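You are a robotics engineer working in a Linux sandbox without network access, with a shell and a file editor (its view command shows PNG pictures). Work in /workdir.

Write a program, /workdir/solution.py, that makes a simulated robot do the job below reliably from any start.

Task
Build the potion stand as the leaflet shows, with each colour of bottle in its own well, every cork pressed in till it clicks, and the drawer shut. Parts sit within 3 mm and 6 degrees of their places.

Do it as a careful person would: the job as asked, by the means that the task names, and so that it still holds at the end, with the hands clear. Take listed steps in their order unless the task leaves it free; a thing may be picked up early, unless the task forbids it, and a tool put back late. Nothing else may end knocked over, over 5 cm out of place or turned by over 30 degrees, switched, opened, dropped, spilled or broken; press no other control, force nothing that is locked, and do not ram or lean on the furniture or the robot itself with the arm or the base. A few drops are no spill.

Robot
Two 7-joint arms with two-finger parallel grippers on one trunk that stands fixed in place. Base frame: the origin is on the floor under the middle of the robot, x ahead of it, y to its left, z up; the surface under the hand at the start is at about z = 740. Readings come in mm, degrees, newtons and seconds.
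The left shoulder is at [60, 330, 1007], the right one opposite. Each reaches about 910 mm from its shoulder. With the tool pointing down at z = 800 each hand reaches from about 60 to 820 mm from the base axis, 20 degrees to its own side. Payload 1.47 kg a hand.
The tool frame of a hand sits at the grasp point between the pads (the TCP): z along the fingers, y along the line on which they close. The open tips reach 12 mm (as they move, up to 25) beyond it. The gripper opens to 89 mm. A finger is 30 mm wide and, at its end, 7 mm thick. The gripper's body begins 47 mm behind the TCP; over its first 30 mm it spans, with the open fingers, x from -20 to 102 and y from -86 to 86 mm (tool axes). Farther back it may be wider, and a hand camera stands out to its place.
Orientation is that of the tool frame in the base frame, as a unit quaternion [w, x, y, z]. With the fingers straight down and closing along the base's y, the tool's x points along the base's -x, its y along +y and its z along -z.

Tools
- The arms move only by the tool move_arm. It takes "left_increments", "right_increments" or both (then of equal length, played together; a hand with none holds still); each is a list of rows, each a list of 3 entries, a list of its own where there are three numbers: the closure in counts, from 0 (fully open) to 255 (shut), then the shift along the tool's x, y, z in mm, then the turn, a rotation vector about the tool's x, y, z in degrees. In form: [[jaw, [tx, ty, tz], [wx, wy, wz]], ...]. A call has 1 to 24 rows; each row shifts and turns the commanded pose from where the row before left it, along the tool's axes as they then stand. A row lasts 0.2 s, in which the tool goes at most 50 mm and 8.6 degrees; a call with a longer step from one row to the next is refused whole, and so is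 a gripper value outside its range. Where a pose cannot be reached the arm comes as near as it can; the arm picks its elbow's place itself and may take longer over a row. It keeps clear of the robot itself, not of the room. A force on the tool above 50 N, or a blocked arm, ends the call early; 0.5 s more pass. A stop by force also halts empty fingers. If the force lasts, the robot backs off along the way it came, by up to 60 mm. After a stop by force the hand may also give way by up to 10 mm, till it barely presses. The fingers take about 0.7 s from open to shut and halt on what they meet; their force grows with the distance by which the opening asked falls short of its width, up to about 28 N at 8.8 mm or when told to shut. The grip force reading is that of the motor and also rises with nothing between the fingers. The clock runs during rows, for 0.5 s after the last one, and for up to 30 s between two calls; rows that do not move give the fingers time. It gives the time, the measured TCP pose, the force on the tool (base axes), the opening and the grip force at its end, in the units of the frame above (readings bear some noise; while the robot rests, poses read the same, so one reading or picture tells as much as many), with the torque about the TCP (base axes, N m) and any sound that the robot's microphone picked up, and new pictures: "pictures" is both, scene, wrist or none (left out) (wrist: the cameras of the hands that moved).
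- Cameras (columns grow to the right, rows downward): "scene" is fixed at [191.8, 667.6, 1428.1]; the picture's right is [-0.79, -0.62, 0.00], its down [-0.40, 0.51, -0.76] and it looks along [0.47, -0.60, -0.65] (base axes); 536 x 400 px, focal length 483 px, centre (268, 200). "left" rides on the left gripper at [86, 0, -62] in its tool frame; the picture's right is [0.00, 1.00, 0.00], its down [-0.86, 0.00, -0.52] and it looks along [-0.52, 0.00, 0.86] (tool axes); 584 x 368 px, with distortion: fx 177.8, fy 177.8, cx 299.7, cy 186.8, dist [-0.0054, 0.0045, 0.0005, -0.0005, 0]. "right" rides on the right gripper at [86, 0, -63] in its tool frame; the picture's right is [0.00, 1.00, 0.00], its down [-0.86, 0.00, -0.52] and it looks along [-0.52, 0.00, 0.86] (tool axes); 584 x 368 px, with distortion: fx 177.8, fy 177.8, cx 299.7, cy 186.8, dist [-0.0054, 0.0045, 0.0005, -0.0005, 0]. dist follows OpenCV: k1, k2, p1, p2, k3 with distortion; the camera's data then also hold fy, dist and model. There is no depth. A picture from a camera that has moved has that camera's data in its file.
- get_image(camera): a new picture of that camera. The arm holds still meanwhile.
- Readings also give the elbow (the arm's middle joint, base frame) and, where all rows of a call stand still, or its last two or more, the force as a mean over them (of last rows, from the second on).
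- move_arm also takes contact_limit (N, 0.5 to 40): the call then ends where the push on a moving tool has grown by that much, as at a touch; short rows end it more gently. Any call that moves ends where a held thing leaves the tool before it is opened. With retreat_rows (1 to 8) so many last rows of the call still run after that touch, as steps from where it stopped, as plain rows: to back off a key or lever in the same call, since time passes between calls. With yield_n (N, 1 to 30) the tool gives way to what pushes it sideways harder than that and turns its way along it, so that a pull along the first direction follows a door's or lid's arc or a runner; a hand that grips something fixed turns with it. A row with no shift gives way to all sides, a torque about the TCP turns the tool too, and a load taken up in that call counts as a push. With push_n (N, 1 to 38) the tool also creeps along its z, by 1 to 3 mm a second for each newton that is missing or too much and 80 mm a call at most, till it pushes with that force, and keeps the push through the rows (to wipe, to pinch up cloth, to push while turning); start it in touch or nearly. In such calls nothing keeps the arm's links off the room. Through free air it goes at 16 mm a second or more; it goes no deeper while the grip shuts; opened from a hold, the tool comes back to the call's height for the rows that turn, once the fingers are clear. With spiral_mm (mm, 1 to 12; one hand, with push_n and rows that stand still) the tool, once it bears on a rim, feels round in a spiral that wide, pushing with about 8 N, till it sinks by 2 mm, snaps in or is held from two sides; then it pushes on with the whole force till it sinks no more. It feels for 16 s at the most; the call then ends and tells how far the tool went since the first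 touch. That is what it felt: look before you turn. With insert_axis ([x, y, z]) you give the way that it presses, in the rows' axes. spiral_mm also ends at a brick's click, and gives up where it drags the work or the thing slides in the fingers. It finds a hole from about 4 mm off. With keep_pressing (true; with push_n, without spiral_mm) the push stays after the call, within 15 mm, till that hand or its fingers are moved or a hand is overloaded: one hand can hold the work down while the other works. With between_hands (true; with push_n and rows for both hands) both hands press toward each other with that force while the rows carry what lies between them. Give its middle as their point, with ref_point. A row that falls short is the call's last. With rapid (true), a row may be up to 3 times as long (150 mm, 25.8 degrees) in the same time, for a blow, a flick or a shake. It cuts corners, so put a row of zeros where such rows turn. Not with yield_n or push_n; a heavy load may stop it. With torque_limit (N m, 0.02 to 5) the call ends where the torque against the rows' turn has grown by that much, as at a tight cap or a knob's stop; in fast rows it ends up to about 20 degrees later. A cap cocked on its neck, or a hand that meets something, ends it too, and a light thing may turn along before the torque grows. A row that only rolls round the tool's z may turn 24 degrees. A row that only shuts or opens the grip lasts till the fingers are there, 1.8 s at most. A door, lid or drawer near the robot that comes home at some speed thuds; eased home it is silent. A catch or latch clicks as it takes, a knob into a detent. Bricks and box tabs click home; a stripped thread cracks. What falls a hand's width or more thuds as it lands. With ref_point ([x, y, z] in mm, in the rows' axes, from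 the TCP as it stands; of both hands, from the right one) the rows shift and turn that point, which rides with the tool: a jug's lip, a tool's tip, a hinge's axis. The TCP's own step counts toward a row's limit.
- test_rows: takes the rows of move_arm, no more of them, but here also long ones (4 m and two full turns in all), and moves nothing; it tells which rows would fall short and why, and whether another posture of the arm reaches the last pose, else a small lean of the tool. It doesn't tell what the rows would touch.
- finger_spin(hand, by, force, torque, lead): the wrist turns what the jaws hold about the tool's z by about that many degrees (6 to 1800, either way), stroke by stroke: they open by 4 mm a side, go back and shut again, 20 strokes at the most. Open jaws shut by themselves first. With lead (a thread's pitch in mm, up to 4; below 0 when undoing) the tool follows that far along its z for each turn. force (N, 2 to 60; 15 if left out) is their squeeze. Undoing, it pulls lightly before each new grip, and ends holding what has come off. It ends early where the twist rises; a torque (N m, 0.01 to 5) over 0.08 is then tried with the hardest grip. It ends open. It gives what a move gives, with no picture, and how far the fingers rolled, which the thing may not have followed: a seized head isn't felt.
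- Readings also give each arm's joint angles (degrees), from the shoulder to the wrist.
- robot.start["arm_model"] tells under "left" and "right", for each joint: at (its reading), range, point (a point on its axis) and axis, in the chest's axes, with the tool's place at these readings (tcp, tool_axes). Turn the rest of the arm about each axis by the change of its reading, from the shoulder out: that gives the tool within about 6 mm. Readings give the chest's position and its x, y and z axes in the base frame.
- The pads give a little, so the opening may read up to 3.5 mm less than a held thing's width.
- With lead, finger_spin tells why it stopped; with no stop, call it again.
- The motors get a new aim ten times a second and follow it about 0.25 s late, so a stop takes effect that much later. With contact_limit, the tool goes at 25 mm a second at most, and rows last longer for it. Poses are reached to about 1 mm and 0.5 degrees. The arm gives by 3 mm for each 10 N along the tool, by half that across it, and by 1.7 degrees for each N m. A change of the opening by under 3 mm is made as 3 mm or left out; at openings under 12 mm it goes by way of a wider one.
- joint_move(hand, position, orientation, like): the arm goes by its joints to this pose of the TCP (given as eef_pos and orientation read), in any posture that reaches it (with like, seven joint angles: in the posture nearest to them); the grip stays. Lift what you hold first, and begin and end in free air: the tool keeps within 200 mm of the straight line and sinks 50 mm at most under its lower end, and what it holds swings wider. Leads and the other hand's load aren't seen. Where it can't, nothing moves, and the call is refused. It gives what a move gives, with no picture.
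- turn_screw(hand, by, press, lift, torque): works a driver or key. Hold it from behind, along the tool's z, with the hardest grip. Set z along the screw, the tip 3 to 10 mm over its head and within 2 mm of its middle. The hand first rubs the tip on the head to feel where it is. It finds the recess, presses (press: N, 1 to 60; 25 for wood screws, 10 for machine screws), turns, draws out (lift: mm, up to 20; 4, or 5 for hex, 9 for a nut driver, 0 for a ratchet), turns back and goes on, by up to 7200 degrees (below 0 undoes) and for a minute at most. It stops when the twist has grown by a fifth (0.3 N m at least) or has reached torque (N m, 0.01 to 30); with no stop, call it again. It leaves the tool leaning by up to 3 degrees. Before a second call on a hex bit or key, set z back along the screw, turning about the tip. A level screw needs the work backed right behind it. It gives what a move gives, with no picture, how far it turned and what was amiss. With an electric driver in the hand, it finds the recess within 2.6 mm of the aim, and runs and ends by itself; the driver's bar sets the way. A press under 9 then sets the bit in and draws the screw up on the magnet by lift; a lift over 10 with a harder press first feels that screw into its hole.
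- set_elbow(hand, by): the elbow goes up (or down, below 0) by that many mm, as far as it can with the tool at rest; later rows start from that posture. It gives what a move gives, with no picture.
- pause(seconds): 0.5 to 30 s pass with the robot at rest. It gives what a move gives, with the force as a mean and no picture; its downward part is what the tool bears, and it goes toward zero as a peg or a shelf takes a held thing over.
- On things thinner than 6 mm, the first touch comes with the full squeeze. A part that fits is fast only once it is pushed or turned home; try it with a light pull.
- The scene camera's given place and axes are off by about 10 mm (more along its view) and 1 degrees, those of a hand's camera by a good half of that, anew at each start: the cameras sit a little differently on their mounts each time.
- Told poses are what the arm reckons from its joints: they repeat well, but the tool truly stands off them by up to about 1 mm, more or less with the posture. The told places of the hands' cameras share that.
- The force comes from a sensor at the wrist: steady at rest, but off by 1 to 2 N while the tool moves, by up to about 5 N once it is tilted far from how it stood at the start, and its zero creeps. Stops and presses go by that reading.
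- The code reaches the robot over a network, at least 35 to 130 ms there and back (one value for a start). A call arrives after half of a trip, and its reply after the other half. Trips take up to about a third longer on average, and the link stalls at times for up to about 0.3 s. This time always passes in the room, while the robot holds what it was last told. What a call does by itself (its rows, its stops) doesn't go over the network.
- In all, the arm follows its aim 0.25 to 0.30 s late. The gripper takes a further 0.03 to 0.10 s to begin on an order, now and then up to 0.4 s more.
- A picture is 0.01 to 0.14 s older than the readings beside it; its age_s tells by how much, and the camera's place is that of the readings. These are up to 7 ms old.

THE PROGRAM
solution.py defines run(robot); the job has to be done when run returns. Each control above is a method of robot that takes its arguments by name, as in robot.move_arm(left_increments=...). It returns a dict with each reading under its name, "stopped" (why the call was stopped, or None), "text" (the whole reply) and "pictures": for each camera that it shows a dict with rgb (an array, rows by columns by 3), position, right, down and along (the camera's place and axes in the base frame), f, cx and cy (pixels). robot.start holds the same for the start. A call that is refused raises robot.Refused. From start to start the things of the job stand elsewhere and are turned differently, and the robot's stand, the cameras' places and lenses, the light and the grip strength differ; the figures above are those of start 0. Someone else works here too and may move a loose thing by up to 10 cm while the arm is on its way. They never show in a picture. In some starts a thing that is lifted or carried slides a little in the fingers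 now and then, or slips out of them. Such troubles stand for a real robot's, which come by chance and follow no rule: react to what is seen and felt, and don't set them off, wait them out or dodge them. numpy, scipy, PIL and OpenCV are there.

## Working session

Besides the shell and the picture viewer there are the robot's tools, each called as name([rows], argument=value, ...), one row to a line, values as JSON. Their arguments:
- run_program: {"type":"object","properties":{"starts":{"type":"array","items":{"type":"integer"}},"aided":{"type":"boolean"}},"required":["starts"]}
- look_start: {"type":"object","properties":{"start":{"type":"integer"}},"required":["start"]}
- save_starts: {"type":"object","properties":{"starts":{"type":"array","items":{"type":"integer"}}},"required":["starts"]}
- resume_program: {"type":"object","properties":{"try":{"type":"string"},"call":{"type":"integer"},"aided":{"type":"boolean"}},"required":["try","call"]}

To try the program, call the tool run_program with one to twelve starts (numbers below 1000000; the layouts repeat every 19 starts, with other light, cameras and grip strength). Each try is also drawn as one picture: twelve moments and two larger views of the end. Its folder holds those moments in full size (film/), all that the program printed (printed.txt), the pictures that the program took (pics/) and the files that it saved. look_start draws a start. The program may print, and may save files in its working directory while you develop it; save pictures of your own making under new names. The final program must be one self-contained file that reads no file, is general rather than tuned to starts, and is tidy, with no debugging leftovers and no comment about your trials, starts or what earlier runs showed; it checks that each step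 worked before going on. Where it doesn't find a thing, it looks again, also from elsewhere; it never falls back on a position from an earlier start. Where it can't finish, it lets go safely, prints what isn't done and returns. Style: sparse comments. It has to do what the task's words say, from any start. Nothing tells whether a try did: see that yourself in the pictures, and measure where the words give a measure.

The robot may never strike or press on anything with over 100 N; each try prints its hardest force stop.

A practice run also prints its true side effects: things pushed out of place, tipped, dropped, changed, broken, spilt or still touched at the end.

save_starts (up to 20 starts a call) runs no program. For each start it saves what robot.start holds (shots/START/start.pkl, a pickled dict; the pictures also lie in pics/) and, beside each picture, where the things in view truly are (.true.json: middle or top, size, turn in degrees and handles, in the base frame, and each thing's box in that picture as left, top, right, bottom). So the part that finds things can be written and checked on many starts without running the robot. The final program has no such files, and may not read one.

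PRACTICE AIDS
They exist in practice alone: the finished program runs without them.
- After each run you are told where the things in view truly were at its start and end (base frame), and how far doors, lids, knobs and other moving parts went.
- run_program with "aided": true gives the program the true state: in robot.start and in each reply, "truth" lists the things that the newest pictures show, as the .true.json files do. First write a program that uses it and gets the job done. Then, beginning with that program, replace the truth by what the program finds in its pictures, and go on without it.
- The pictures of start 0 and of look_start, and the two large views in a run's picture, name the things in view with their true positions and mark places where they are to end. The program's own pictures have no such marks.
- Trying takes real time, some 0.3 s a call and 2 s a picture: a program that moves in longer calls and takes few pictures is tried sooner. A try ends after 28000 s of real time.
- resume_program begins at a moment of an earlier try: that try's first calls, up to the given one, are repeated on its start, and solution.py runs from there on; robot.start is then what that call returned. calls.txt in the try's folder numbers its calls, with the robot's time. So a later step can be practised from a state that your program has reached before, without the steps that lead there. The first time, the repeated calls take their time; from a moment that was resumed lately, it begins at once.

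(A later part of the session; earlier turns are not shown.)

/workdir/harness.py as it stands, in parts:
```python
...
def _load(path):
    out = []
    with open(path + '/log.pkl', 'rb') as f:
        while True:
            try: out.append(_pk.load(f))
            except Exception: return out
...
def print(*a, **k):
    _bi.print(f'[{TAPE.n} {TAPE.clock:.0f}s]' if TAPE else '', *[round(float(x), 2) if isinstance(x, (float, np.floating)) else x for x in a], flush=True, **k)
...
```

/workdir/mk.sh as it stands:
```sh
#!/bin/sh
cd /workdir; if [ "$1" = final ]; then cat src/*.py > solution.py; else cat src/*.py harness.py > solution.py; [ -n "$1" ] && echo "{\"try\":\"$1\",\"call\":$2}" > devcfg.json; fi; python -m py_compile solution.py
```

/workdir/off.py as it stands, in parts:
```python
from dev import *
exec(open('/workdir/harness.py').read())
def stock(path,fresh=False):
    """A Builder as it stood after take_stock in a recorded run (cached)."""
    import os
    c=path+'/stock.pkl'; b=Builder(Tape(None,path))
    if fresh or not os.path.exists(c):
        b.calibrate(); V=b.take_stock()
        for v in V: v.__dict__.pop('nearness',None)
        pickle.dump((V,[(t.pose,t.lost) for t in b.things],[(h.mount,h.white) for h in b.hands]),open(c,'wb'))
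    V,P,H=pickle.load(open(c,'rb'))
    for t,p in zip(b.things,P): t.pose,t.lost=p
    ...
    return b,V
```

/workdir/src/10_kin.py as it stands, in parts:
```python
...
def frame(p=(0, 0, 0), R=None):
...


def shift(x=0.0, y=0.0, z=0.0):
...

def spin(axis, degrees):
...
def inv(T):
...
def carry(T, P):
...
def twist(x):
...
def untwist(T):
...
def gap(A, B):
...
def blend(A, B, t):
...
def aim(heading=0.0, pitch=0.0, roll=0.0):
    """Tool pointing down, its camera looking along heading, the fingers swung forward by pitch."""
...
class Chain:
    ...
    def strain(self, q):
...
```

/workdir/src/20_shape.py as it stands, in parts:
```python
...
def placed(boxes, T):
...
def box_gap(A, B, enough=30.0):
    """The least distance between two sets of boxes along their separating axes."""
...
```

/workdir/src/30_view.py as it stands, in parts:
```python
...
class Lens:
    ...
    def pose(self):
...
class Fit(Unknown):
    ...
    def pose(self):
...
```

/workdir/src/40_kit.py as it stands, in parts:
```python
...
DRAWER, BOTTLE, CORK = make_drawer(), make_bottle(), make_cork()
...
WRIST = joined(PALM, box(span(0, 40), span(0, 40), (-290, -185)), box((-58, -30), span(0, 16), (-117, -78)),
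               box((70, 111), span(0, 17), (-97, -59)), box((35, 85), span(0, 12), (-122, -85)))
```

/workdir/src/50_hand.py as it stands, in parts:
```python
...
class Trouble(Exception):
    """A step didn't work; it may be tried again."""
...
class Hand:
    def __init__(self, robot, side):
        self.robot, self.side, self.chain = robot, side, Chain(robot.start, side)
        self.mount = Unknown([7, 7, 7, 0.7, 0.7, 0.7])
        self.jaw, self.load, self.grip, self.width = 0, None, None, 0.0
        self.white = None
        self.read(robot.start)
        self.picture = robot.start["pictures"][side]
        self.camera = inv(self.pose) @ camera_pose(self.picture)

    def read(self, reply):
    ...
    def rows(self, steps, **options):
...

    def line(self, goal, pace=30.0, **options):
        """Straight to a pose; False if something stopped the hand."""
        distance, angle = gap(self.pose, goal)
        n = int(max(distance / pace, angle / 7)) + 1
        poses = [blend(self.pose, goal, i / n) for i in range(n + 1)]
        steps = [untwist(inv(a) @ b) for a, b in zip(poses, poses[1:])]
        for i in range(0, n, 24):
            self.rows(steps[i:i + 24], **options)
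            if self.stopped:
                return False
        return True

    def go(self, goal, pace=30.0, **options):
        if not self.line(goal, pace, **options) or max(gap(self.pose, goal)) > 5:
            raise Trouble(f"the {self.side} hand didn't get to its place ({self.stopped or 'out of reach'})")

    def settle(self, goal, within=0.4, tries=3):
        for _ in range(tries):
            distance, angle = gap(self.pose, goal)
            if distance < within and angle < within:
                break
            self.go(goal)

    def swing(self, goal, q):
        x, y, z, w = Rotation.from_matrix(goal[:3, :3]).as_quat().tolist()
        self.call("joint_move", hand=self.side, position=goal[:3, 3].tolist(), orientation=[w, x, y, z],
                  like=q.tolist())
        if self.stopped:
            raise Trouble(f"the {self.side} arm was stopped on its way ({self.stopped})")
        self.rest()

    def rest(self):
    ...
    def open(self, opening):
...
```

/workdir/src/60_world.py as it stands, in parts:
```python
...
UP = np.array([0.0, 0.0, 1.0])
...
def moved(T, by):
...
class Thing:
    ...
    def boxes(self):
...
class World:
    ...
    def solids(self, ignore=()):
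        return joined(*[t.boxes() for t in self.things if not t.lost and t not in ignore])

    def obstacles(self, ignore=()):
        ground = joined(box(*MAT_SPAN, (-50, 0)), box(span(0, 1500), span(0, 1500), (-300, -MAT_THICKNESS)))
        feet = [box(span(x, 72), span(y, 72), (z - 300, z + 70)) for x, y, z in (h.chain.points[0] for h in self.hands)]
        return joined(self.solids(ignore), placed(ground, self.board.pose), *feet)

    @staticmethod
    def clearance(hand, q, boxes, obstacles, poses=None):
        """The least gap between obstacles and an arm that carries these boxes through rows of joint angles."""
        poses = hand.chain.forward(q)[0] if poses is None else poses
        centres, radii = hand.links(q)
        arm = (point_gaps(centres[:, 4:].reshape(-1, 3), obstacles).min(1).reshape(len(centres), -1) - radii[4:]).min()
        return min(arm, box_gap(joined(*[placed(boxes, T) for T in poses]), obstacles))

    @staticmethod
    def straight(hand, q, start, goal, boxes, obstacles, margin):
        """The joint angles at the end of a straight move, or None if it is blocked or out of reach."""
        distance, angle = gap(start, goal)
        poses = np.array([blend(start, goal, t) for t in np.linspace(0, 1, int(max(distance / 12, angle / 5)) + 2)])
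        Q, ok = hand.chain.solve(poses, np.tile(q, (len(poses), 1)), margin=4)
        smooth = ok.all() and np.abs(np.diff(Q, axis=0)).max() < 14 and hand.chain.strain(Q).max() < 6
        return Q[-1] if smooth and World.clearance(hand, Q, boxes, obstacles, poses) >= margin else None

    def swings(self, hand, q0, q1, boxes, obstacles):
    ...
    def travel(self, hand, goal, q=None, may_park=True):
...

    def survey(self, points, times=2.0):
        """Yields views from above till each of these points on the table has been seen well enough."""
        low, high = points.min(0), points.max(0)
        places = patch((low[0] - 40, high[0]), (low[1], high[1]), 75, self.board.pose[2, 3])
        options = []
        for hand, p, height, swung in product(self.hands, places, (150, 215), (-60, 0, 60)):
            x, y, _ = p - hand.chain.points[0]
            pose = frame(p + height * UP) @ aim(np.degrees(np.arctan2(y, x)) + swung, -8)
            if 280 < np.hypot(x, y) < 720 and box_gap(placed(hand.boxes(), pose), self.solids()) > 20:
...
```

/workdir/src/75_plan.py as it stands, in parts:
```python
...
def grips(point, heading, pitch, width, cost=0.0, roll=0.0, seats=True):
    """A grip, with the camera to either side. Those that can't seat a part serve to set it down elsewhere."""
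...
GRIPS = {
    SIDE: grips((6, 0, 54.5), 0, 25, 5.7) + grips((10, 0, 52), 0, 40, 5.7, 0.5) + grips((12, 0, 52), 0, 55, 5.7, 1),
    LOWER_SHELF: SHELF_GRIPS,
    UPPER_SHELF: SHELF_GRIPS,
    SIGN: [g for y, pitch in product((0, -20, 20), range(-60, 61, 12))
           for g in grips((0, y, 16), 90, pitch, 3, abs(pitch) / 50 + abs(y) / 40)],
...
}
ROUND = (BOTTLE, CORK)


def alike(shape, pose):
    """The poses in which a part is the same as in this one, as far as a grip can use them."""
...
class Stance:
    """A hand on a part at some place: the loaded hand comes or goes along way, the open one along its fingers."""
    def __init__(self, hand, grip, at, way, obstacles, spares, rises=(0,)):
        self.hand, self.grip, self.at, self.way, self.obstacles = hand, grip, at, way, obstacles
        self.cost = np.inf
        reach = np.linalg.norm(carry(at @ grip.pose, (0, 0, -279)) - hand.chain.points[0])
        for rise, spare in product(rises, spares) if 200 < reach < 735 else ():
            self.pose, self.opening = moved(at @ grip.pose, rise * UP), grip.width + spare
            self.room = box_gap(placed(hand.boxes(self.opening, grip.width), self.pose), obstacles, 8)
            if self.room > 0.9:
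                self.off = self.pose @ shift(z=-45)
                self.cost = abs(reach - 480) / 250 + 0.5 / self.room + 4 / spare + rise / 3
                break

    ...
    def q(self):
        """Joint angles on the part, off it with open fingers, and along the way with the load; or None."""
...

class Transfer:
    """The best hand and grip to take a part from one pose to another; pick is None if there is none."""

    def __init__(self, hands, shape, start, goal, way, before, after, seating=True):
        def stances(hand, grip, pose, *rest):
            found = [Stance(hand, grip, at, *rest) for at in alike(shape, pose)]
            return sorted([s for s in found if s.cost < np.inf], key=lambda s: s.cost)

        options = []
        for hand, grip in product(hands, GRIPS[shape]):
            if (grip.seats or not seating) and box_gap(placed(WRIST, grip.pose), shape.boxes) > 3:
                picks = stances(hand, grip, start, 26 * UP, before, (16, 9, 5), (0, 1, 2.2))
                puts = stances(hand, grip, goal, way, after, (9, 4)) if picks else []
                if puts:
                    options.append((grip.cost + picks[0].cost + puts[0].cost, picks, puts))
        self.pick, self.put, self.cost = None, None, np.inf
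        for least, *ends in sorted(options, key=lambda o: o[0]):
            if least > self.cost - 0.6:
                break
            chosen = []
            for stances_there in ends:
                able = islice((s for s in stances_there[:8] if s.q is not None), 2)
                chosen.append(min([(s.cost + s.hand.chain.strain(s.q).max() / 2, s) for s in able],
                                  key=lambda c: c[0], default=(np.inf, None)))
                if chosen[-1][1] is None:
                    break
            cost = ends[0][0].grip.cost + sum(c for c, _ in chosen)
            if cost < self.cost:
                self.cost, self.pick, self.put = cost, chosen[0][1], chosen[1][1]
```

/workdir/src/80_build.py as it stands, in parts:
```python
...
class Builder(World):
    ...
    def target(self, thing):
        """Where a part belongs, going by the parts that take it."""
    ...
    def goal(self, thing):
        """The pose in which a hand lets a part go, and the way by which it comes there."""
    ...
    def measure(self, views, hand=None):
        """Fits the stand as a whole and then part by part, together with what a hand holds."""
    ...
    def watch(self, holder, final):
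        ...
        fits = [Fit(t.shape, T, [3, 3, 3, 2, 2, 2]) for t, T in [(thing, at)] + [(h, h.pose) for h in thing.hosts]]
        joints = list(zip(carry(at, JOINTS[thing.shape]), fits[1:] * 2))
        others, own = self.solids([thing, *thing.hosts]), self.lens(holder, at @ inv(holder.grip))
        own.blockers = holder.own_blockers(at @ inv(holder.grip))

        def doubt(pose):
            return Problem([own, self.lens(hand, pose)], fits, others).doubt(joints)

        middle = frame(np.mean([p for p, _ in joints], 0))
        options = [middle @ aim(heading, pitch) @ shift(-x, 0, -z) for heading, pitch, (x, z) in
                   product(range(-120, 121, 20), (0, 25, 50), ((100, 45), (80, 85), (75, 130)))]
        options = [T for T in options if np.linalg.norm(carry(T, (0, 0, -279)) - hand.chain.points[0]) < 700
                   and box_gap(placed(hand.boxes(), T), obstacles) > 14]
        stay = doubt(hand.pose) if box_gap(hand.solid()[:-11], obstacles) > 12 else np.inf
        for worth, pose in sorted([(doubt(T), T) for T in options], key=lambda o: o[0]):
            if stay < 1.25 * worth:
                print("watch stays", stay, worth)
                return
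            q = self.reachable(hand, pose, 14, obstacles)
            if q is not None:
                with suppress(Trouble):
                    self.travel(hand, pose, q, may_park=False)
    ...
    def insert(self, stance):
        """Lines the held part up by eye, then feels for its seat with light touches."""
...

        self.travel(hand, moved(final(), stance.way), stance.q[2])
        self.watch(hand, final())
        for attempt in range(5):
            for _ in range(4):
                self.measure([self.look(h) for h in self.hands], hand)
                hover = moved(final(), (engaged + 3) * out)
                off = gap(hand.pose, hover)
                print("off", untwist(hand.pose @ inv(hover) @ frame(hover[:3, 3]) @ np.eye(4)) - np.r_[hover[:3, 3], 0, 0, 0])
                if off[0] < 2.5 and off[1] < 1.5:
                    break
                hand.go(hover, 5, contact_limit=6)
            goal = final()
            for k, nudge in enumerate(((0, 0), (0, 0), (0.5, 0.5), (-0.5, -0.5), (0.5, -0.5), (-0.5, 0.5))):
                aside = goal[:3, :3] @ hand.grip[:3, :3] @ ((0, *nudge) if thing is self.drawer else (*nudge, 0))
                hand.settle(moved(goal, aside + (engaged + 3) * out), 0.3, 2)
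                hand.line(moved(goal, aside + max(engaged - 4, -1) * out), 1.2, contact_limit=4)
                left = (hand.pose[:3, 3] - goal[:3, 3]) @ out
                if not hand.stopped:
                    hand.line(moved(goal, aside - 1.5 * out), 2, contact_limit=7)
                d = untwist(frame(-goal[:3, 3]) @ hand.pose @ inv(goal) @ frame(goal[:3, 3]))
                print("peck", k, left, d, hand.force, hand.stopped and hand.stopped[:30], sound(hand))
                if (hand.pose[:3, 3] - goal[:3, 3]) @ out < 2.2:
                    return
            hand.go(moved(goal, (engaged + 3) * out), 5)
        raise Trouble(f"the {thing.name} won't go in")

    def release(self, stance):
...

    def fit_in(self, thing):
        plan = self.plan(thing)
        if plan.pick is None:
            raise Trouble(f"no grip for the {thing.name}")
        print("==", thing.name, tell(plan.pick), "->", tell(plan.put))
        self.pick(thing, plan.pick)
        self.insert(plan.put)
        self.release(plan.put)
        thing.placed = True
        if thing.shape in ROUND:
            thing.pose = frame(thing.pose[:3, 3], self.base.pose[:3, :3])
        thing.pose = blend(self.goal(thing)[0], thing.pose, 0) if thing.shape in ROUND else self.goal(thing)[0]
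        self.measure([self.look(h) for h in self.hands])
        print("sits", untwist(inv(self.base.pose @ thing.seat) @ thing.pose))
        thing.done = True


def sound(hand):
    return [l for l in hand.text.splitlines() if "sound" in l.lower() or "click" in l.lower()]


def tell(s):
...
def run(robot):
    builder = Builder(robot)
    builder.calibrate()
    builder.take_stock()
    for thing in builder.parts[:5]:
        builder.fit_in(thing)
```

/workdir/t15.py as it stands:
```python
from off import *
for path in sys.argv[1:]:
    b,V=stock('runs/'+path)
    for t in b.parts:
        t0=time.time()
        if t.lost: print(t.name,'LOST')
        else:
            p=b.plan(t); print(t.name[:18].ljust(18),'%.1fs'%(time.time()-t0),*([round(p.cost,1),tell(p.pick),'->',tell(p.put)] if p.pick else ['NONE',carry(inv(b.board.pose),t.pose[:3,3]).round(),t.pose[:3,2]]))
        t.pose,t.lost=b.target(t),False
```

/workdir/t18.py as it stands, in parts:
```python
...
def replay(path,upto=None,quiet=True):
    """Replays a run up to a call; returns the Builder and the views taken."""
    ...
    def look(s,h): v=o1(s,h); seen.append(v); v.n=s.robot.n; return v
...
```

```bash
cd /workdir && cat > t20.py <<'E'
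from off import *
import off
L=off._load('/workdir/runs/'+sys.argv[1]); side=sys.argv[2]; C=None
def P(r):
    w,x,y,z=r[side+'_orientation']; return frame(r[side+'_eef_pos'],Rotation.from_quat([x,y,z,w]).as_matrix())
C=P(L[0])
for i,(n,k,r) in enumerate(L[1:],1):
    if n=='joint_move' and k['hand']==side:
        w,x,y,z=k['orientation']; C=frame(k['position'],Rotation.from_quat([x,y,z,w]).as_matrix())
    elif n=='move_arm' and side+'_increments' in k:
        for j,a,b in k[side+'_increments']: C=C@twist(np.r_[a,b])
    else: continue
    M=P(r)
    if int(sys.argv[3])<=i<=int(sys.argv[4]): print(i,n[:5],'STOP' if r['stopped'] else '    ',M[:3,3]-C[:3,3],untwist(M@inv(C))[3:],np.array(r[side+'_joint angles']))
    if r['stopped']: C=M
print(L[82][2]['text'])
E
python t20.py 010_start5 left 64 112
```

```text
 64 move_      [-0.2 -0.3  0.2] [ 0.22 -0.06 -0.13] [-14.7 -41.6   0.5 135.7   0.1  85.9 135.5]
 65 joint      [-0.24  0.18 -0.41] [-0.17 -0.05  0.02] [  12.2   -4.8    2.8  139.9  -15.2   21.2 -153. ]
 67 move_      [-0.24 -0.19  0.38] [ 0.22 -0.11  0.16] [  10.9    1.8    2.6  141.6  -24.8   13.3 -144.7]
 69 move_      [ 0.49 -0.36  0.38] [-0.05  0.11  0.24] [  10.6    4.6    2.4  140.8  -24.9   11.4 -144.7]
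 70 move_      [-0.13 -0.34 -0.64] [-0.23  0.08 -0.12] [  12.3   11.1   -1.1  138.4  -32.7    6.9 -138.5]
 71 move_      [-0.23 -0.34 -0.64] [-0.23  0.08 -0.12] [  12.3   11.1   -1.   138.4  -32.7    6.9 -138.5]
 72 move_      [-0.3  -0.34  0.06] [-0.23  0.08 -0.12] [   9.6    6.9    3.   138.6  -25.9   10.9 -144.7]
 73 move_      [0.26 0.6  0.58] [-0.1   0.05 -0.04] [  18.3    6.5    3.9  137.5  -36.7   15.6 -125.3]
 77 move_      [-0.25 -0.14  0.29] [-0.27 -0.09 -0.16] [  18.3    7.9    3.7  137.4  -37.7   14.6 -124.5]
 80 move_      [ 0.17  0.19 -0.17] [-0.22  0.25  0.15] [  18.2    8.     3.6  137.3  -37.6   14.6 -124.6]
 81 move_      [-0.62  0.42 -0.03] [-0.05  0.13 -0.09] [  18.5    7.7    3.3  137.7  -38.9   14.2 -123.9]
 82 move_ STOP [-1.12  0.34  3.9 ] [ 0.12  0.02 -0.33] [  18.6    8.3    3.   137.6  -39.9   13.8 -123. ]
 83 move_      [0.41 0.13 0.04] [ 0.18 -0.11  0.23] [  18.6    7.9    3.3  137.3  -39.2   14.5 -123.2]
 84 move_      [-0.07 -0.04 -0.03] [-0.24  0.12  0.56] [  18.     7.8    3.7  137.7  -37.4   14.  -124.7]
 85 move_ STOP [-0.08 -0.23  4.4 ] [-0.55 -0.13  0.34] [  18.4    8.3    3.   137.7  -39.7   13.2 -123.2]
 86 move_      [-0.3  -0.76 -0.36] [ 0.17 -0.11 -0.24] [  18.4    8.     3.4  137.5  -39.    14.2 -123.8]
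 87 move_      [0.11 0.28 0.38] [0.22 0.22 0.08] [  17.9    7.9    3.8  137.3  -37.2   14.7 -125.1]
 88 move_ STOP [ 0.68 -0.25  5.11] [0.42 0.11 0.2 ] [  18.6    8.4    3.1  137.2  -39.6   14.2 -122.9]
 89 move_      [ 0.12  1.02 -0.37] [ 0.21 -0.11  0.12] [  18.4    7.9    3.4  137.5  -39.1   14.3 -123.4]
 90 move_      [-0.25  0.94  0.06] [-0.18  0.11 -0.24] [  17.7    7.7    4.1  137.9  -36.7   13.8 -125.9]
 91 move_ STOP [-0.04 -0.77  4.7 ] [-0.09  0.11 -0.15] [  18.6    8.3    3.4  137.3  -39.2   14.2 -123.1]
 92 move_      [-0.68  1.34 -0.46] [-0.01  0.11  0.07] [  18.1    7.9    3.6  137.5  -38.3   14.3 -124.2]
 93 move_      [-0.55  1.38  0.57] [-0.03  0.11  0.14] [  18.2    7.9    3.7  137.3  -38.1   14.5 -124.2]
 94 move_ STOP [-0.14  1.22  5.21] [-0.05 -0.14  0.21] [  18.5    8.4    3.2  137.3  -39.9   13.9 -122.7]
 95 move_      [-0.2   0.52 -0.67] [-0.14  0.34 -0.43] [  17.6    7.8    4.1  137.8  -37.1   14.  -125.8]
 96 move_      [ 0.   -0.06 -0.23] [-0.16  0.09 -0.36] [  18.3    7.8    3.5  137.6  -39.    14.2 -123.5]
 97 move_ STOP [-0.6  -0.16  3.  ] [-0.17 -0.02 -0.29] [  18.4    8.3    3.2  137.7  -40.1   13.7 -122.5]
 98 move_      [ 0.51 -0.07  0.54] [-0.02 -0.25  0.07] [  18.1    7.9    3.6  137.5  -38.9   14.2 -123.6]
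 101 move_      [0.77 0.35 0.76] [ 0.07 -0.1   0.08] [  17.7    8.     4.   137.4  -37.4   14.3 -125. ]
 102 move_      [-0.09  0.27  0.19] [0.16 0.05 0.09] [  17.9    8.     4.   137.6  -37.6   14.3 -124.7]
 103 move_ STOP [0.06 0.5  5.41] [0.23 0.2  0.21] [  17.9    8.3    3.9  137.4  -38.2   14.1 -124.2]
 104 move_      [-1.05  0.22 -0.07] [0.07 0.15 0.12] [  17.8    7.9    4.1  137.6  -37.5   14.4 -124.8]
 105 move_      [ 0.2  -1.06  0.65] [ 0.09  0.08 -0.12] [  17.9    8.2    4.   137.2  -38.    14.2 -124.6]
 106 move_ STOP [ 0.34 -1.13  5.58] [ 0.11 -0.47 -0.35] [  18.2    8.3    3.3  137.6  -40.1   13.4 -122.8]
 107 move_      [ 0.04 -0.27  0.33] [-0.21  0.15  0.3 ] [  17.5    8.1    4.2  137.4  -37.2   14.3 -124.9]
 108 move_      [ 0.27 -0.34  0.46] [0.05 0.44 0.11] [  17.5    8.1    4.3  137.2  -37.1   14.7 -125.5]
 109 move_ STOP [-0.05 -0.61  5.49] [ 0.41  0.7  -0.06] [  17.7    8.4    4.1  137.2  -38.    14.5 -124.8]
 110 move_      [0.66 0.51 0.32] [-0.32  0.04  0.27] [  17.5    8.     4.2  137.5  -37.6   14.1 -124.5]
 111 move_      [0.52 0.71 0.45] [-0.65  0.09  0.07] [  17.4    7.9    4.3  137.8  -37.5   13.8 -125.1]
 112 move_ STOP [ 0.57 -0.46  5.77] [-0.39 -0.35 -0.23] [  18.2    8.3    3.6  137.3  -40.    14.1 -122.7]
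 clock: 168.2
left_eef_pos: [525.4, 133.9, 842.7]
left_orientation: [0.215, 0.015, 0.977, -0.002]
left_wrist_force: [0.0, 0.0, 0.5]
left_wrist_torque: [-0.02, 0.05, 0.0]
left_opening: 5.9
left_grasp_force: 27.3
left_joint angles: [18.6, 8.3, 3.0, 137.6, -39.9, 13.8, -123.0]
left_elbow: [148.0, 296.9, 1289.0]
right_eef_pos: [651.6, -232.0, 896.1]
right_orientation: [-0.069, -0.08, 0.994, -0.007]
right_wrist_force: [-0.3, 0.1, 0.3]
right_wrist_torque: [-0.01, -0.03, 0.01]
right_opening: 30.8
right_grasp_force: 0.0
right_joint angles: [-13.4, 40.1, 33.6, 76.9, -20.8, 77.5, -168.0]
right_elbow: [282.9, -353.1, 1203.1]
left joints allow a turn about the tool's z of: [50.0, -360.0]
chest position: [0.1, -0.0, 1007.1]
chest axes: [[1.0, 0.0, 0.0], [0.0, 1.0, 0.0], [0.0, 0.0, 1.0]]
stopped in row 5 (left hand): the force on the tool changed by as much as was asked; the commanded pose now lies on the row's line, as far along as the tool got
```

```bash
cd /workdir
python - <<'E'
p='src/50_hand.py'; s=open(p).read()
a=s.index("    def line(self"); b=s.index("    def go(self")
s=s[:a]+'''    def line(self, goal, pace=30.0, **options):
        """Straight to a pose; False if something stopped the hand."""
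        start = self.aimed
        distance, angle = gap(start, goal)
        n = int(max(distance / pace, angle / 7)) + 1
        poses = [blend(start, goal, i / n) for i in range(n + 1)]
        steps = [untwist(inv(a) @ b) for a, b in zip(poses, poses[1:])]
        for i in range(0, n, 24):
            self.aimed = poses[min(n, i + 24)]
            self.rows(steps[i:i + 24], **options)
            if self.stopped:
                way = goal[:3, 3] - start[:3, 3]
                self.aimed = blend(start, goal, (self.pose[:3, 3] - start[:3, 3]) @ way / (way @ way + 1e-9))
                break
        self.aimed = blend(self.aimed, self.pose, 1 if max(gap(self.aimed, self.pose)) > 4 else 0.2)
        return not self.stopped

'''+s[b:]
a=s.index("    def settle(self"); b=s.index("    def swing(self")
s=s[:a]+s[b:]
s=s.replace('''        if self.stopped:
            raise Trouble(f"the {self.side} arm was stopped on its way ({self.stopped})")
        self.rest()
''','''        self.aimed = self.pose if self.stopped else goal
        if self.stopped:
            raise Trouble(f"the {self.side} arm was stopped on its way ({self.stopped})")
        self.rest()
''')
s=s.replace('''        self.picture = robot.start["pictures"][side]
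''','''        self.aimed, self.picture = self.pose, robot.start["pictures"][side]
''')
open(p,'w').write(s)

p='src/80_build.py'; s=open(p).read()
a=s.index("        middle = frame(np.mean"); b=s.index("        stay = doubt")
s=s[:a]+'''        options = self.viewpoints(hand, np.mean([p for p, _ in joints], 0), obstacles, 14)
'''+s[b:]
s=s.replace('''                hand.settle(moved(goal, aside + (engaged + 3) * out), 0.3, 2)
''','''                hand.go(moved(goal, aside + (engaged + 3) * out))
''')
s=s.replace("((0, 0), (0, 0), (0.5, 0.5), (-0.5, -0.5), (0.5, -0.5), (-0.5, 0.5))","((0, 0), (0, 0), (0.3, 0.3), (-0.3, -0.3), (0.3, -0.3), (-0.3, 0.3))")
s=s.replace('''                print("off", untwist(hand.pose @ inv(hover) @ frame(hover[:3, 3]) @ np.eye(4)) - np.r_[hover[:3, 3], 0, 0, 0])
''','')
s=s.replace('''                d = untwist(frame(-goal[:3, 3]) @ hand.pose @ inv(goal) @ frame(goal[:3, 3]))
                print("peck", k, left, d, hand.force, hand.stopped and hand.stopped[:30], sound(hand))
''','''                print("peck", k, untwist(inv(goal @ hand.grip) @ thing.pose).round(1), hand.force, bool(hand.stopped), *sound(hand))
''')
open(p,'w').write(s)
p='src/60_world.py'; s=open(p).read()
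s=s.replace('''    def survey(self''','''    @staticmethod
    def viewpoints(hand, point, obstacles, margin):
        """Poses within reach from which a hand's camera has a point in the free part of its picture."""
        poses = [frame(point) @ aim(heading, slope) @ spin("z", roll) @ shift(z=-distance) @ spin("y", aside)
                 @ frame(-hand.camera[:3, 3]) for heading, slope, roll, distance, aside in
                 product(range(0, 360, 24), (35, 55, 72), (0, 90, 180, 270), (140, 185, 250), (0, 22))]
        return [T for T in poses if 280 < np.linalg.norm(carry(T, (0, 0, -279)) - hand.chain.points[0]) < 690
                and T[2, 2] < -0.2 and box_gap(placed(hand.boxes(), T), obstacles, margin) >= margin]

    def survey(self''')
open(p,'w').write(s)
E
./mk.sh 009_start5 63
```

```text
(no output)
```

resume_program(try="009_start5", call=63)

```text
start 5: the program ran to its end; ended at 376 s after 174 calls; force stops 0; side effects: none; picture: runs/011_start5/film.png
truly, at the start (base frame, mm): potion stand base middle [529.0, 72.0, 757.0], turned -91.0 degrees; stepped side middle [561.0, 207.0, 830.0], turned -1.0 degrees; stepped side middle [556.0, -63.0, 830.0], turned -1.0 degrees; three-well shelf middle [378.0, -185.0, 760.0], turned -91.0 degrees; two-well shelf middle [453.0, -186.0, 760.0], turned -91.0 degrees; potions sign middle [603.0, -184.0, 766.0], turned -91.0 degrees; herb drawer middle [520.0, -143.0, 762.0], turned -95.0 degrees; potion bottle middle [453.0, 195.0, 769.0], turned -25.0 degrees; potion bottle middle [414.0, 283.0, 769.0], turned -132.0 degrees; potion bottle middle [542.0, 335.0, 769.0], turned 174.0 degrees; potion bottle middle [567.0, 389.0, 769.0], turned -99.0 degrees; potion bottle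 middle [376.0, 427.0, 769.0], turned -162.0 degrees; cork middle [338.0, 257.0, 753.0], turned 35.0 degrees; cork middle [497.0, 249.0, 753.0], turned -14.0 degrees; cork middle [638.0, 390.0, 754.0], turned -85.0 degrees; cork middle [578.0, 442.0, 750.0], turned 69.0 degrees
truly, at the end (base frame, mm): potion stand base middle [529.0, 72.0, 757.0], turned -91.0 degrees; stepped side middle [530.0, 134.0, 836.0], turned -1.0 degrees; stepped side middle [528.0, 10.0, 836.0], turned -1.0 degrees; three-well shelf middle [501.0, 72.0, 799.0], turned -91.0 degrees; two-well shelf middle [543.0, 72.0, 839.0], turned 89.0 degrees; potions sign middle [572.0, 72.0, 917.0], turned -91.0 degrees; herb drawer middle [520.0, -143.0, 762.0], turned -95.0 degrees; potion bottle middle [453.0, 195.0, 769.0], turned -25.0 degrees; potion bottle middle [414.0, 283.0, 769.0], turned -132.0 degrees; potion bottle middle [542.0, 335.0, 769.0], turned 174.0 degrees; potion bottle middle [567.0, 389.0, 769.0], turned -99.0 degrees; potion bottle middle [376.0, 427.0, 769.0], turned -162.0 degrees; cork middle [338.0, 257.0, 753.0], turned 44.0 degrees; cork middle [497.0, 249.0, 753.0], turned -14.0 degrees; cork middle [638.0, 390.0, 754.0], turned -85.0 degrees; cork middle [578.0, 442.0, 750.0], turned 69.0 degrees
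0.1 -0.1  0.1]
[137 243s] peck 0 [ 0.4 -0.6  7.4 -0.2 -0.2 -0.2] [-0.3 -0.5  1.2] True
[139 246s] peck 1 [ 0.7  0.8  7.7 -0.  -0.3 -0.1] [-0.6 -0.2  1.3] True
[141 248s] peck 2 [ 0.5  0.5  7.8 -0.2 -0.1  0. ] [-0.5 -0.2  1.3] True
[144 252s] peck 3 [ 0.2 -0.6  0.4  0.  -0.2  0.1] [-2.5 -0.6  4.8] False
[148 255s] measure 1 (0.77, 1215) [ 0.1 -0.2 -0.1  0.1 -0.   0.1]
[148 255s] sits [ 0.06  0.02  0.29  0.33 -0.28  0.23]
[148 255s] == three-well shelf l tilt0 az-143 cam-0.0 room8.0 +16 -> l tilt0 az180 cam-0.0 room8.0 +9
[156 273s] confirm three-well shelf 0.91 225.18 [-0.34 -0.04 -0.29  0.28 -0.02 -0.08]
[159 277s] closed 38.1 38.2 [-0.11 -0.38 -0.38 -0.13 -0.04  0.14]
[166 292s] watch 0.69 4.07
[168 292s] measure 1 (0.8, 641) (0.85, 294) [-0.3 -0.1  0.3 -0.1  0.1 -0.1] [ 0.3 -0.1  0.1  0.2 -0.   0. ]
[171 293s] measure 1 (0.8, 600) (0.86, 285) [-0.1  0.1  0.  -0.  -0.   0. ] [-0.3  0.1 -0.4  0.  -0.2  0. ]
[174 298s] peck 0 [-0.2  0.7  0.2  0.1  0.1  0.2] [-1.2  0.6  4.1] False
[178 301s] measure 1 (0.79, 1101) [ 0.   0.1 -0.1 -0.   0.   0.1]
[178 301s] sits [ 0.14 -0.24  0.82  0.23  0.05  0.37]
[178 301s] == two-well shelf r tilt15 az-90 cam-0.3 room6.3 +16 -> r tilt15 az90 cam-0.3 room4.1 +9
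[184 308s] confirm two-well shelf 0.9 185.69 [ 0.43 -0.17 -0.1   0.28  0.03 -0.06]
[187 312s] closed 38.1 38.2 [-0.27 -0.12 -0.67 -0.12 -0.16 -0.08]
[199 337s] watch 0.34 5.36
[201 337s] measure 1 (0.69, 872) (0.8, 338) [-0.   0.   0.2 -0.2 -0.3  0. ] [ 0.7  0.   0.   0.3 -0.1 -0. ]
[204 338s] measure 1 (0.76, 800) (0.81, 341) [-0. -0.  0.  0. -0. -0.] [ 0.  -0.3 -0.2  0.   0.2  0. ]
[207 343s] peck 0 [-0.1  0.6  0.4 -0.  -0.1  0.1] [-0.6  0.   2.9] False
[211 346s] measure 1 (0.71, 1449) [-0.2 -0.1  0.6  0.1 -0.   0.2]
[211 346s] sits [ 0.42  0.36  0.07  0.17 -0.11  0.08]
[211 346s] == sign r tilt0 az-172 cam0.0 room8.0 +16 -> r tilt0 az-66 cam0.0 room8.0 +9
[217 353s] confirm sign 0.81 92.18 [ 0.39  0.52  0.03  0.08  0.09 -0.14]
[220 357s] closed 2.8 3 [ 0.17 -0.38  0.13 -0.12  0.04 -0.26]
[225 363s] watch stays 0.64 0.83
[227 363s] measure 1 (0.81, 1220) (0.55, 226) [ 0.1 -0.1  0.4 -0.1 -0.1 -0. ] [ 0.9 -0.4 -0.2  0.1 -0.6  0.1]
[230 367s] measure 1 (0.84, 1231) (0.77, 222) [ 0.   0.1 -0.3  0.   0.   0. ] [ 0.6 -0.2 -1.2 -0.2 -0.1  0.3]
[233 373s] peck 0 [ 0.4  0.2  0.5  0.1 -0.2 -0. ] [-0.2  0.4  3.4] False
[237 376s] measure 1 (0.81, 1509) [ 0.  -0.   0.2  0.   0.   0. ]
[237 376s] sits [ 0.46  0.22 -0.3   0.23 -0.39  0.06]
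[237 376s] real time 343.12 cpu 64.6
```

```bash
cd /workdir && tail -2 runs/011_start5/calls.txt | cut -c1-200; python - <<'E'
p='src/75_plan.py'; s=open(p).read()
s=s.replace('''ROUND = (BOTTLE, CORK)
''','''PUSHES = {
    DRAWER: [g for pitch in (0, -20, 20) for g in grips((-43, 0, 11), 90, pitch, 0, abs(pitch) / 30)],
    CORK: [g for a in (0, 12, 24, 36) for g in
           grips(carry(shift(z=12.5) @ aim(0, a), (-14.5 * (a > 0), 0, 0)), 0, a, 0, a / 20)],
}
ROUND = (BOTTLE, CORK)
''')
a=s.index("class Transfer")
s=s[:a]+'''def stances(hand, grip, shape, pose, *rest):
    found = [Stance(hand, grip, at, *rest) for at in alike(shape, pose)]
    return sorted([s for s in found if s.cost < np.inf], key=lambda s: s.cost)


def best_stance(options, enough=2):
    """The easiest of the first few stances that the arm can really take, with its cost."""
    able = islice((s for s in options if s.q is not None), enough)
    return min([(s.cost + s.hand.chain.strain(s.q).max() / 2, s) for s in able], key=lambda c: c[0], default=(np.inf, None))


class Transfer:
    """The best hand and grip to take a part from one pose to another; pick is None if there is none."""

    def __init__(self, hands, shape, start, goal, way, before, after, seating=True):
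        options = []
        for hand, grip in product(hands, GRIPS[shape]):
            if (grip.seats or not seating) and box_gap(placed(WRIST, grip.pose), shape.boxes) > 3:
                picks = stances(hand, grip, shape, start, 26 * UP, before, (16, 9, 5), (0, 1, 2.2))
                puts = stances(hand, grip, shape, goal, way, after, (9, 4)) if picks else []
                if puts:
                    options.append((picks[0].cost + puts[0].cost, picks, puts))
        self.pick, self.put, self.cost = None, None, np.inf
        for least, picks, puts in sorted(options, key=lambda o: o[0]):
            if least < self.cost - 0.6:
                cost, pick = best_stance(picks[:8])
                more, put = best_stance(puts[:8] if pick else [])
                if cost + more < self.cost:
                    self.cost, self.pick, self.put = cost + more, pick, put
'''
s=s.replace("self.cost = abs(reach - 480) / 250","self.cost = grip.cost / 2 + abs(reach - 480) / 250")
open(p,'w').write(s)

p='src/80_build.py'; s=open(p).read()
a=s.index("    def fit_in(self"); b=s.index("def sound(")
s=s[:a]+'''    def shove(self, thing, out, room, beyond, limit):
        """Pushes a part on to its seat, and somewhat beyond, with the shut fingers."""
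        home = self.target(thing)
        obstacles = self.obstacles([thing, *thing.hosts[:thing.shape is CORK]])
        options = [s for hand, grip in product(self.hands, PUSHES[thing.shape])
                   for s in stances(hand, grip, thing.shape, home, room * out, obstacles, [2])]
        _, stance = best_stance(sorted(options, key=lambda s: s.cost), 4)
        if stance is None:
            raise Trouble(f"no way to push the {thing.name}")
        hand, start = stance.hand, moved(stance.pose, room * out)
        print("shove", tell(stance))
        hand.open(0)
        self.travel(hand, start, stance.q[2])
        if thing.shape is CORK:
            hand.line(moved(stance.pose, -2 * out), 2, contact_limit=3)
            print("touch", hand.pose[:3, 3] - stance.pose[:3, 3], hand.force, sound(hand))
            for k in range(9):
                hand.line(moved(hand.aimed, -1.4 * out), 2)
                print("press", hand.pose[:3, 3] - stance.pose[:3, 3], hand.aimed[:3, 3] - stance.pose[:3, 3], hand.force, sound(hand))
                if sound(hand) or hand.force[2] > 33:
                    break
        else:
            hand.line(moved(stance.pose, -beyond * out), 2, contact_limit=limit)
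            print("pushed", hand.pose[:3, 3] - stance.pose[:3, 3], hand.force, hand.stopped, sound(hand))
        thing.pose = home
        hand.go(moved(stance.pose, 12 * out))
        hand.go(moved(hand.aimed, 40 * UP))
        hand.open(30)

    def fit_in(self, thing):
        plan = self.plan(thing)
        if plan.pick is None:
            raise Trouble(f"no grip for the {thing.name}")
        print("==", thing.name, tell(plan.pick), "->", tell(plan.put))
        self.pick(thing, plan.pick)
        self.insert(plan.put)
        self.release(plan.put)
        thing.placed = True
        thing.pose = self.goal(thing)[0]
        if thing is self.drawer:
            self.shove(thing, -self.base.pose[:3, 0], 36, 0.7, 10)
        if thing.shape is CORK:
            self.shove(thing, UP, 14, 8, 30)
        self.measure([self.look(h) for h in self.hands])
        print("sits", untwist(inv(self.base.pose @ thing.seat) @ thing.pose))
        thing.done = True


'''+s[b:]
s=s.replace("builder.parts[:5]:\n        builder.fit_in(thing)","builder.parts:\n        try:\n            builder.fit_in(thing)\n        except Trouble as t:\n            print(t)\n            if any(h.load for h in builder.hands):\n                break")
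open(p,'w').write(s)
E
./mk.sh 011_start5 237; python - <<'E'
import sys; sys.path.insert(0,'/workdir')
from t18 import *
b,V=replay('011_start5',237); print([t.done for t in b.parts])
E
```

```text
236 375.9 s get_image
237 376.0 s get_image
 end of log at 238
 [True, True, True, True, True, False, False, False, False, False, False, False, False, False, False, False]
```

resume_program(try="011_start5", call=237)

```text
start 5: the program ran to its end; ended at 494 s after 60 calls; force stops 0; side effects: shelf kit bottle3 is still touched; picture: runs/012_start5/film.png
truly, at the start (base frame, mm): potion stand base middle [529.0, 72.0, 757.0], turned -91.0 degrees; stepped side middle [561.0, 207.0, 830.0], turned -1.0 degrees; stepped side middle [556.0, -63.0, 830.0], turned -1.0 degrees; three-well shelf middle [378.0, -185.0, 760.0], turned -91.0 degrees; two-well shelf middle [453.0, -186.0, 760.0], turned -91.0 degrees; potions sign middle [603.0, -184.0, 766.0], turned -91.0 degrees; herb drawer middle [520.0, -143.0, 762.0], turned -95.0 degrees; potion bottle middle [453.0, 195.0, 769.0], turned -25.0 degrees; potion bottle middle [414.0, 283.0, 769.0], turned -132.0 degrees; potion bottle middle [542.0, 335.0, 769.0], turned 174.0 degrees; potion bottle middle [567.0, 389.0, 769.0], turned -99.0 degrees; potion bottle middle [376.0, 427.0, 769.0], turned -162.0 degrees; cork middle [338.0, 257.0, 753.0], turned 35.0 degrees; cork middle [497.0, 249.0, 753.0], turned -14.0 degrees; cork middle [638.0, 390.0, 754.0], turned -85.0 degrees; cork middle [578.0, 442.0, 750.0], turned 69.0 degrees
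truly, at the end (base frame, mm): potion stand base middle [535.0, 71.0, 757.0], turned -91.0 degrees; stepped side middle [537.0, 133.0, 836.0], turned -1.0 degrees; stepped side middle [534.0, 9.0, 836.0], turned -1.0 degrees; three-well shelf middle [507.0, 72.0, 799.0], turned -91.0 degrees; two-well shelf middle [550.0, 72.0, 851.0], turned 89.0 degrees; potions sign middle [604.0, -184.0, 766.0], turned -91.0 degrees; herb drawer middle [501.0, 72.0, 776.0], turned -91.0 degrees; potion bottle middle [453.0, 195.0, 769.0], turned -25.0 degrees; potion bottle middle [414.0, 283.0, 769.0], turned -132.0 degrees; potion bottle middle [542.0, 335.0, 769.0], turned 174.0 degrees; potion bottle middle [548.0, 92.0, 880.0], turned -46.0 degrees; potion bottle middle [376.0, 427.0, 769.0], turned -162.0 degrees; cork middle [338.0, 257.0, 753.0], turned 35.0 degrees; cork middle [497.0, 249.0, 753.0], turned -14.0 degrees; cork middle [638.0, 390.0, 754.0], turned -85.0 degrees; cork middle [578.0, 442.0, 750.0], turned 69.0 degrees
ure 1 (0.76, 800) (0.81, 341) [-0. -0.  0.  0. -0. -0.] [ 0.  -0.3 -0.2  0.   0.2  0. ]
[207 343s] peck 0 [-0.1  0.6  0.4 -0.  -0.1  0.1] [-0.6  0.   2.9] False
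[211 346s] measure 1 (0.71, 1449) [-0.2 -0.1  0.6  0.1 -0.   0.2]
[211 346s] sits [ 0.42  0.36  0.07  0.17 -0.11  0.08]
[211 346s] == sign r tilt0 az-172 cam0.0 room8.0 +16 -> r tilt0 az-66 cam0.0 room8.0 +9
[217 353s] confirm sign 0.81 92.18 [ 0.39  0.52  0.03  0.08  0.09 -0.14]
[220 357s] closed 2.8 3 [ 0.17 -0.38  0.13 -0.12  0.04 -0.26]
[225 363s] watch stays 0.64 0.83
[227 363s] measure 1 (0.81, 1220) (0.55, 226) [ 0.1 -0.1  0.4 -0.1 -0.1 -0. ] [ 0.9 -0.4 -0.2  0.1 -0.6  0.1]
[230 367s] measure 1 (0.84, 1231) (0.77, 222) [ 0.   0.1 -0.3  0.   0.   0. ] [ 0.6 -0.2 -1.2 -0.2 -0.1  0.3]
[233 373s] peck 0 [ 0.4  0.2  0.5  0.1 -0.2 -0. ] [-0.2  0.4  3.4] False
[237 376s] measure 1 (0.81, 1509) [ 0.  -0.   0.2  0.   0.   0. ]
[237 376s] sits [ 0.46  0.22 -0.3   0.23 -0.39  0.06]
[237 376s] == drawer r tilt0 az7 cam-0.0 room8.0 +16 -> r tilt0 az-57 cam0.0 room7.9 +9
[243 412s] confirm drawer 0.88 183.16 [ 0.33  0.13  0.19 -0.14  0.06 -0.14]
[246 416s] closed 3.9 3.8 [ 0.26  0.12  0.23 -0.25  0.06  0.04]
[255 433s] watch 0.6 1.25
[257 433s] measure 1 (0.59, 1202) (0.8, 258) [-0.4 -0.1 -0.5 -0.1 -0.4 -0.3] [ 0.3  0.   0.  -0.2 -0.2  0.1]
[260 434s] measure 1 (0.65, 1180) (0.84, 253) [ 0.1 -0.1  0.1 -0.1  0.2  0. ] [ 0.1 -0.1 -0.3 -0.1  0.2  0. ]
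[263 440s] peck 0 [ 1.1 -0.1 -0.3  0.1  0.2  0.1] [-0.5  0.6  0.1] False
[265 442s] shove l tilt0 az-47 cam-0.0 room5.0 +2
[272 458s] pushed [-0.49  0.01 -0.04] [-3.2 -0.2  1.5] None []
[277 461s] measure 1 (0.31, 910) [-0.4 -0.2  0.7 -0.2  0.3 -0.1]
[277 461s] measure 3 (0.64, 903) [ 6.2 -0.4 -0.2 -0.1  0.1 -0.2]
[277 461s] sits [-0.38  0.15  0.64 -0.01  0.14  0.05]
[277 461s] == yellow bottle l tilt20 az-54 cam-0.3 room8.0 +16 -> l tilt20 az-2 cam-0.3 room8.0 +9
[283 469s] confirm yellow bottle 0.81 85.88 [-0.03 -0.4  -0.15 -0.25 -0.1  -0.15]
[286 473s] closed 24.1 23.2 [-0.12 -0.15 -0.14  0.01  0.21  0.09]
[295 494s] watch 0.36 0.72
[297 494s] measure 1 (0.52, 1643) (0.62, 101) [ 0.3 -0.4 -0.   0.1 -0.1  0. ] [ 1.  -0.  -1.2 -0.1 -1.   0.1]
[297 494s] measure 3 (0.52, 1642) (0.63, 101) [ 0.3 -0.5  0.   0.1 -0.1  0. ] [ 1.1 -0.1 -1.3 -0.1 -1.2  0.1]
[297 494s] measure 8 (0.51, 1637) (0.61, 101) [ 0.4 -0.4  0.1  0.1 -0.2  0. ] [ 0.9 -0.2 -1.2  0.3 -0.8  0. ]
[297 494s] the pictures don't show the parts where they should be
[297 494s] real time 164.67 cpu 70.1
```

```bash
cd /workdir && ls runs/012_start5 runs/012_start5/film | head -30 && sed -n '203,222p' runs/012_start5/calls.txt | cut -c1-160; echo; sed -n '203,222p' runs/011_start5/calls.txt | cut -c1-160
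```

```text
runs/012_start5:
calls.txt
film
film.png
log.pkl
pics
printed.txt
solution.py

runs/012_start5/film:
00_115s.png
01_155s.png
02_180s.png
03_202s.png
04_225s.png
05_252s.png
06_279s.png
07_312s.png
08_352s.png
09_407s.png
10_454s.png
11_494s.png
203 337.8 s get_image
204 337.9 s get_image
205 339.0 s move_arm
206 340.9 s move_arm
207 342.4 s move_arm
208 343.4 s move_arm
209 345.0 s move_arm
210 345.1 s get_image
211 345.2 s get_image
212 347.0 s move_arm
213 348.7 s move_arm
214 349.9 s joint_move
215 351.0 s pause
216 352.2 s move_arm
217 352.3 s get_image
218 353.1 s move_arm
219 355.0 s move_arm
220 356.3 s move_arm
221 357.9 s move_arm
222 358.8 s move_arm

203 338.5 s get_image
204 338.6 s get_image
205 339.7 s move_arm
206 341.6 s move_arm
207 343.2 s move_arm
208 344.2 s move_arm
209 345.8 s move_arm
210 345.9 s get_image
211 346.0 s get_image
212 347.8 s move_arm
213 349.4 s move_arm
214 350.6 s joint_move
215 351.6 s pause
216 352.7 s move_arm
217 352.8 s get_image
218 353.6 s move_arm
219 355.5 s move_arm
220 356.8 s move_arm
221 358.4 s move_arm
222 359.5 s move_arm
```

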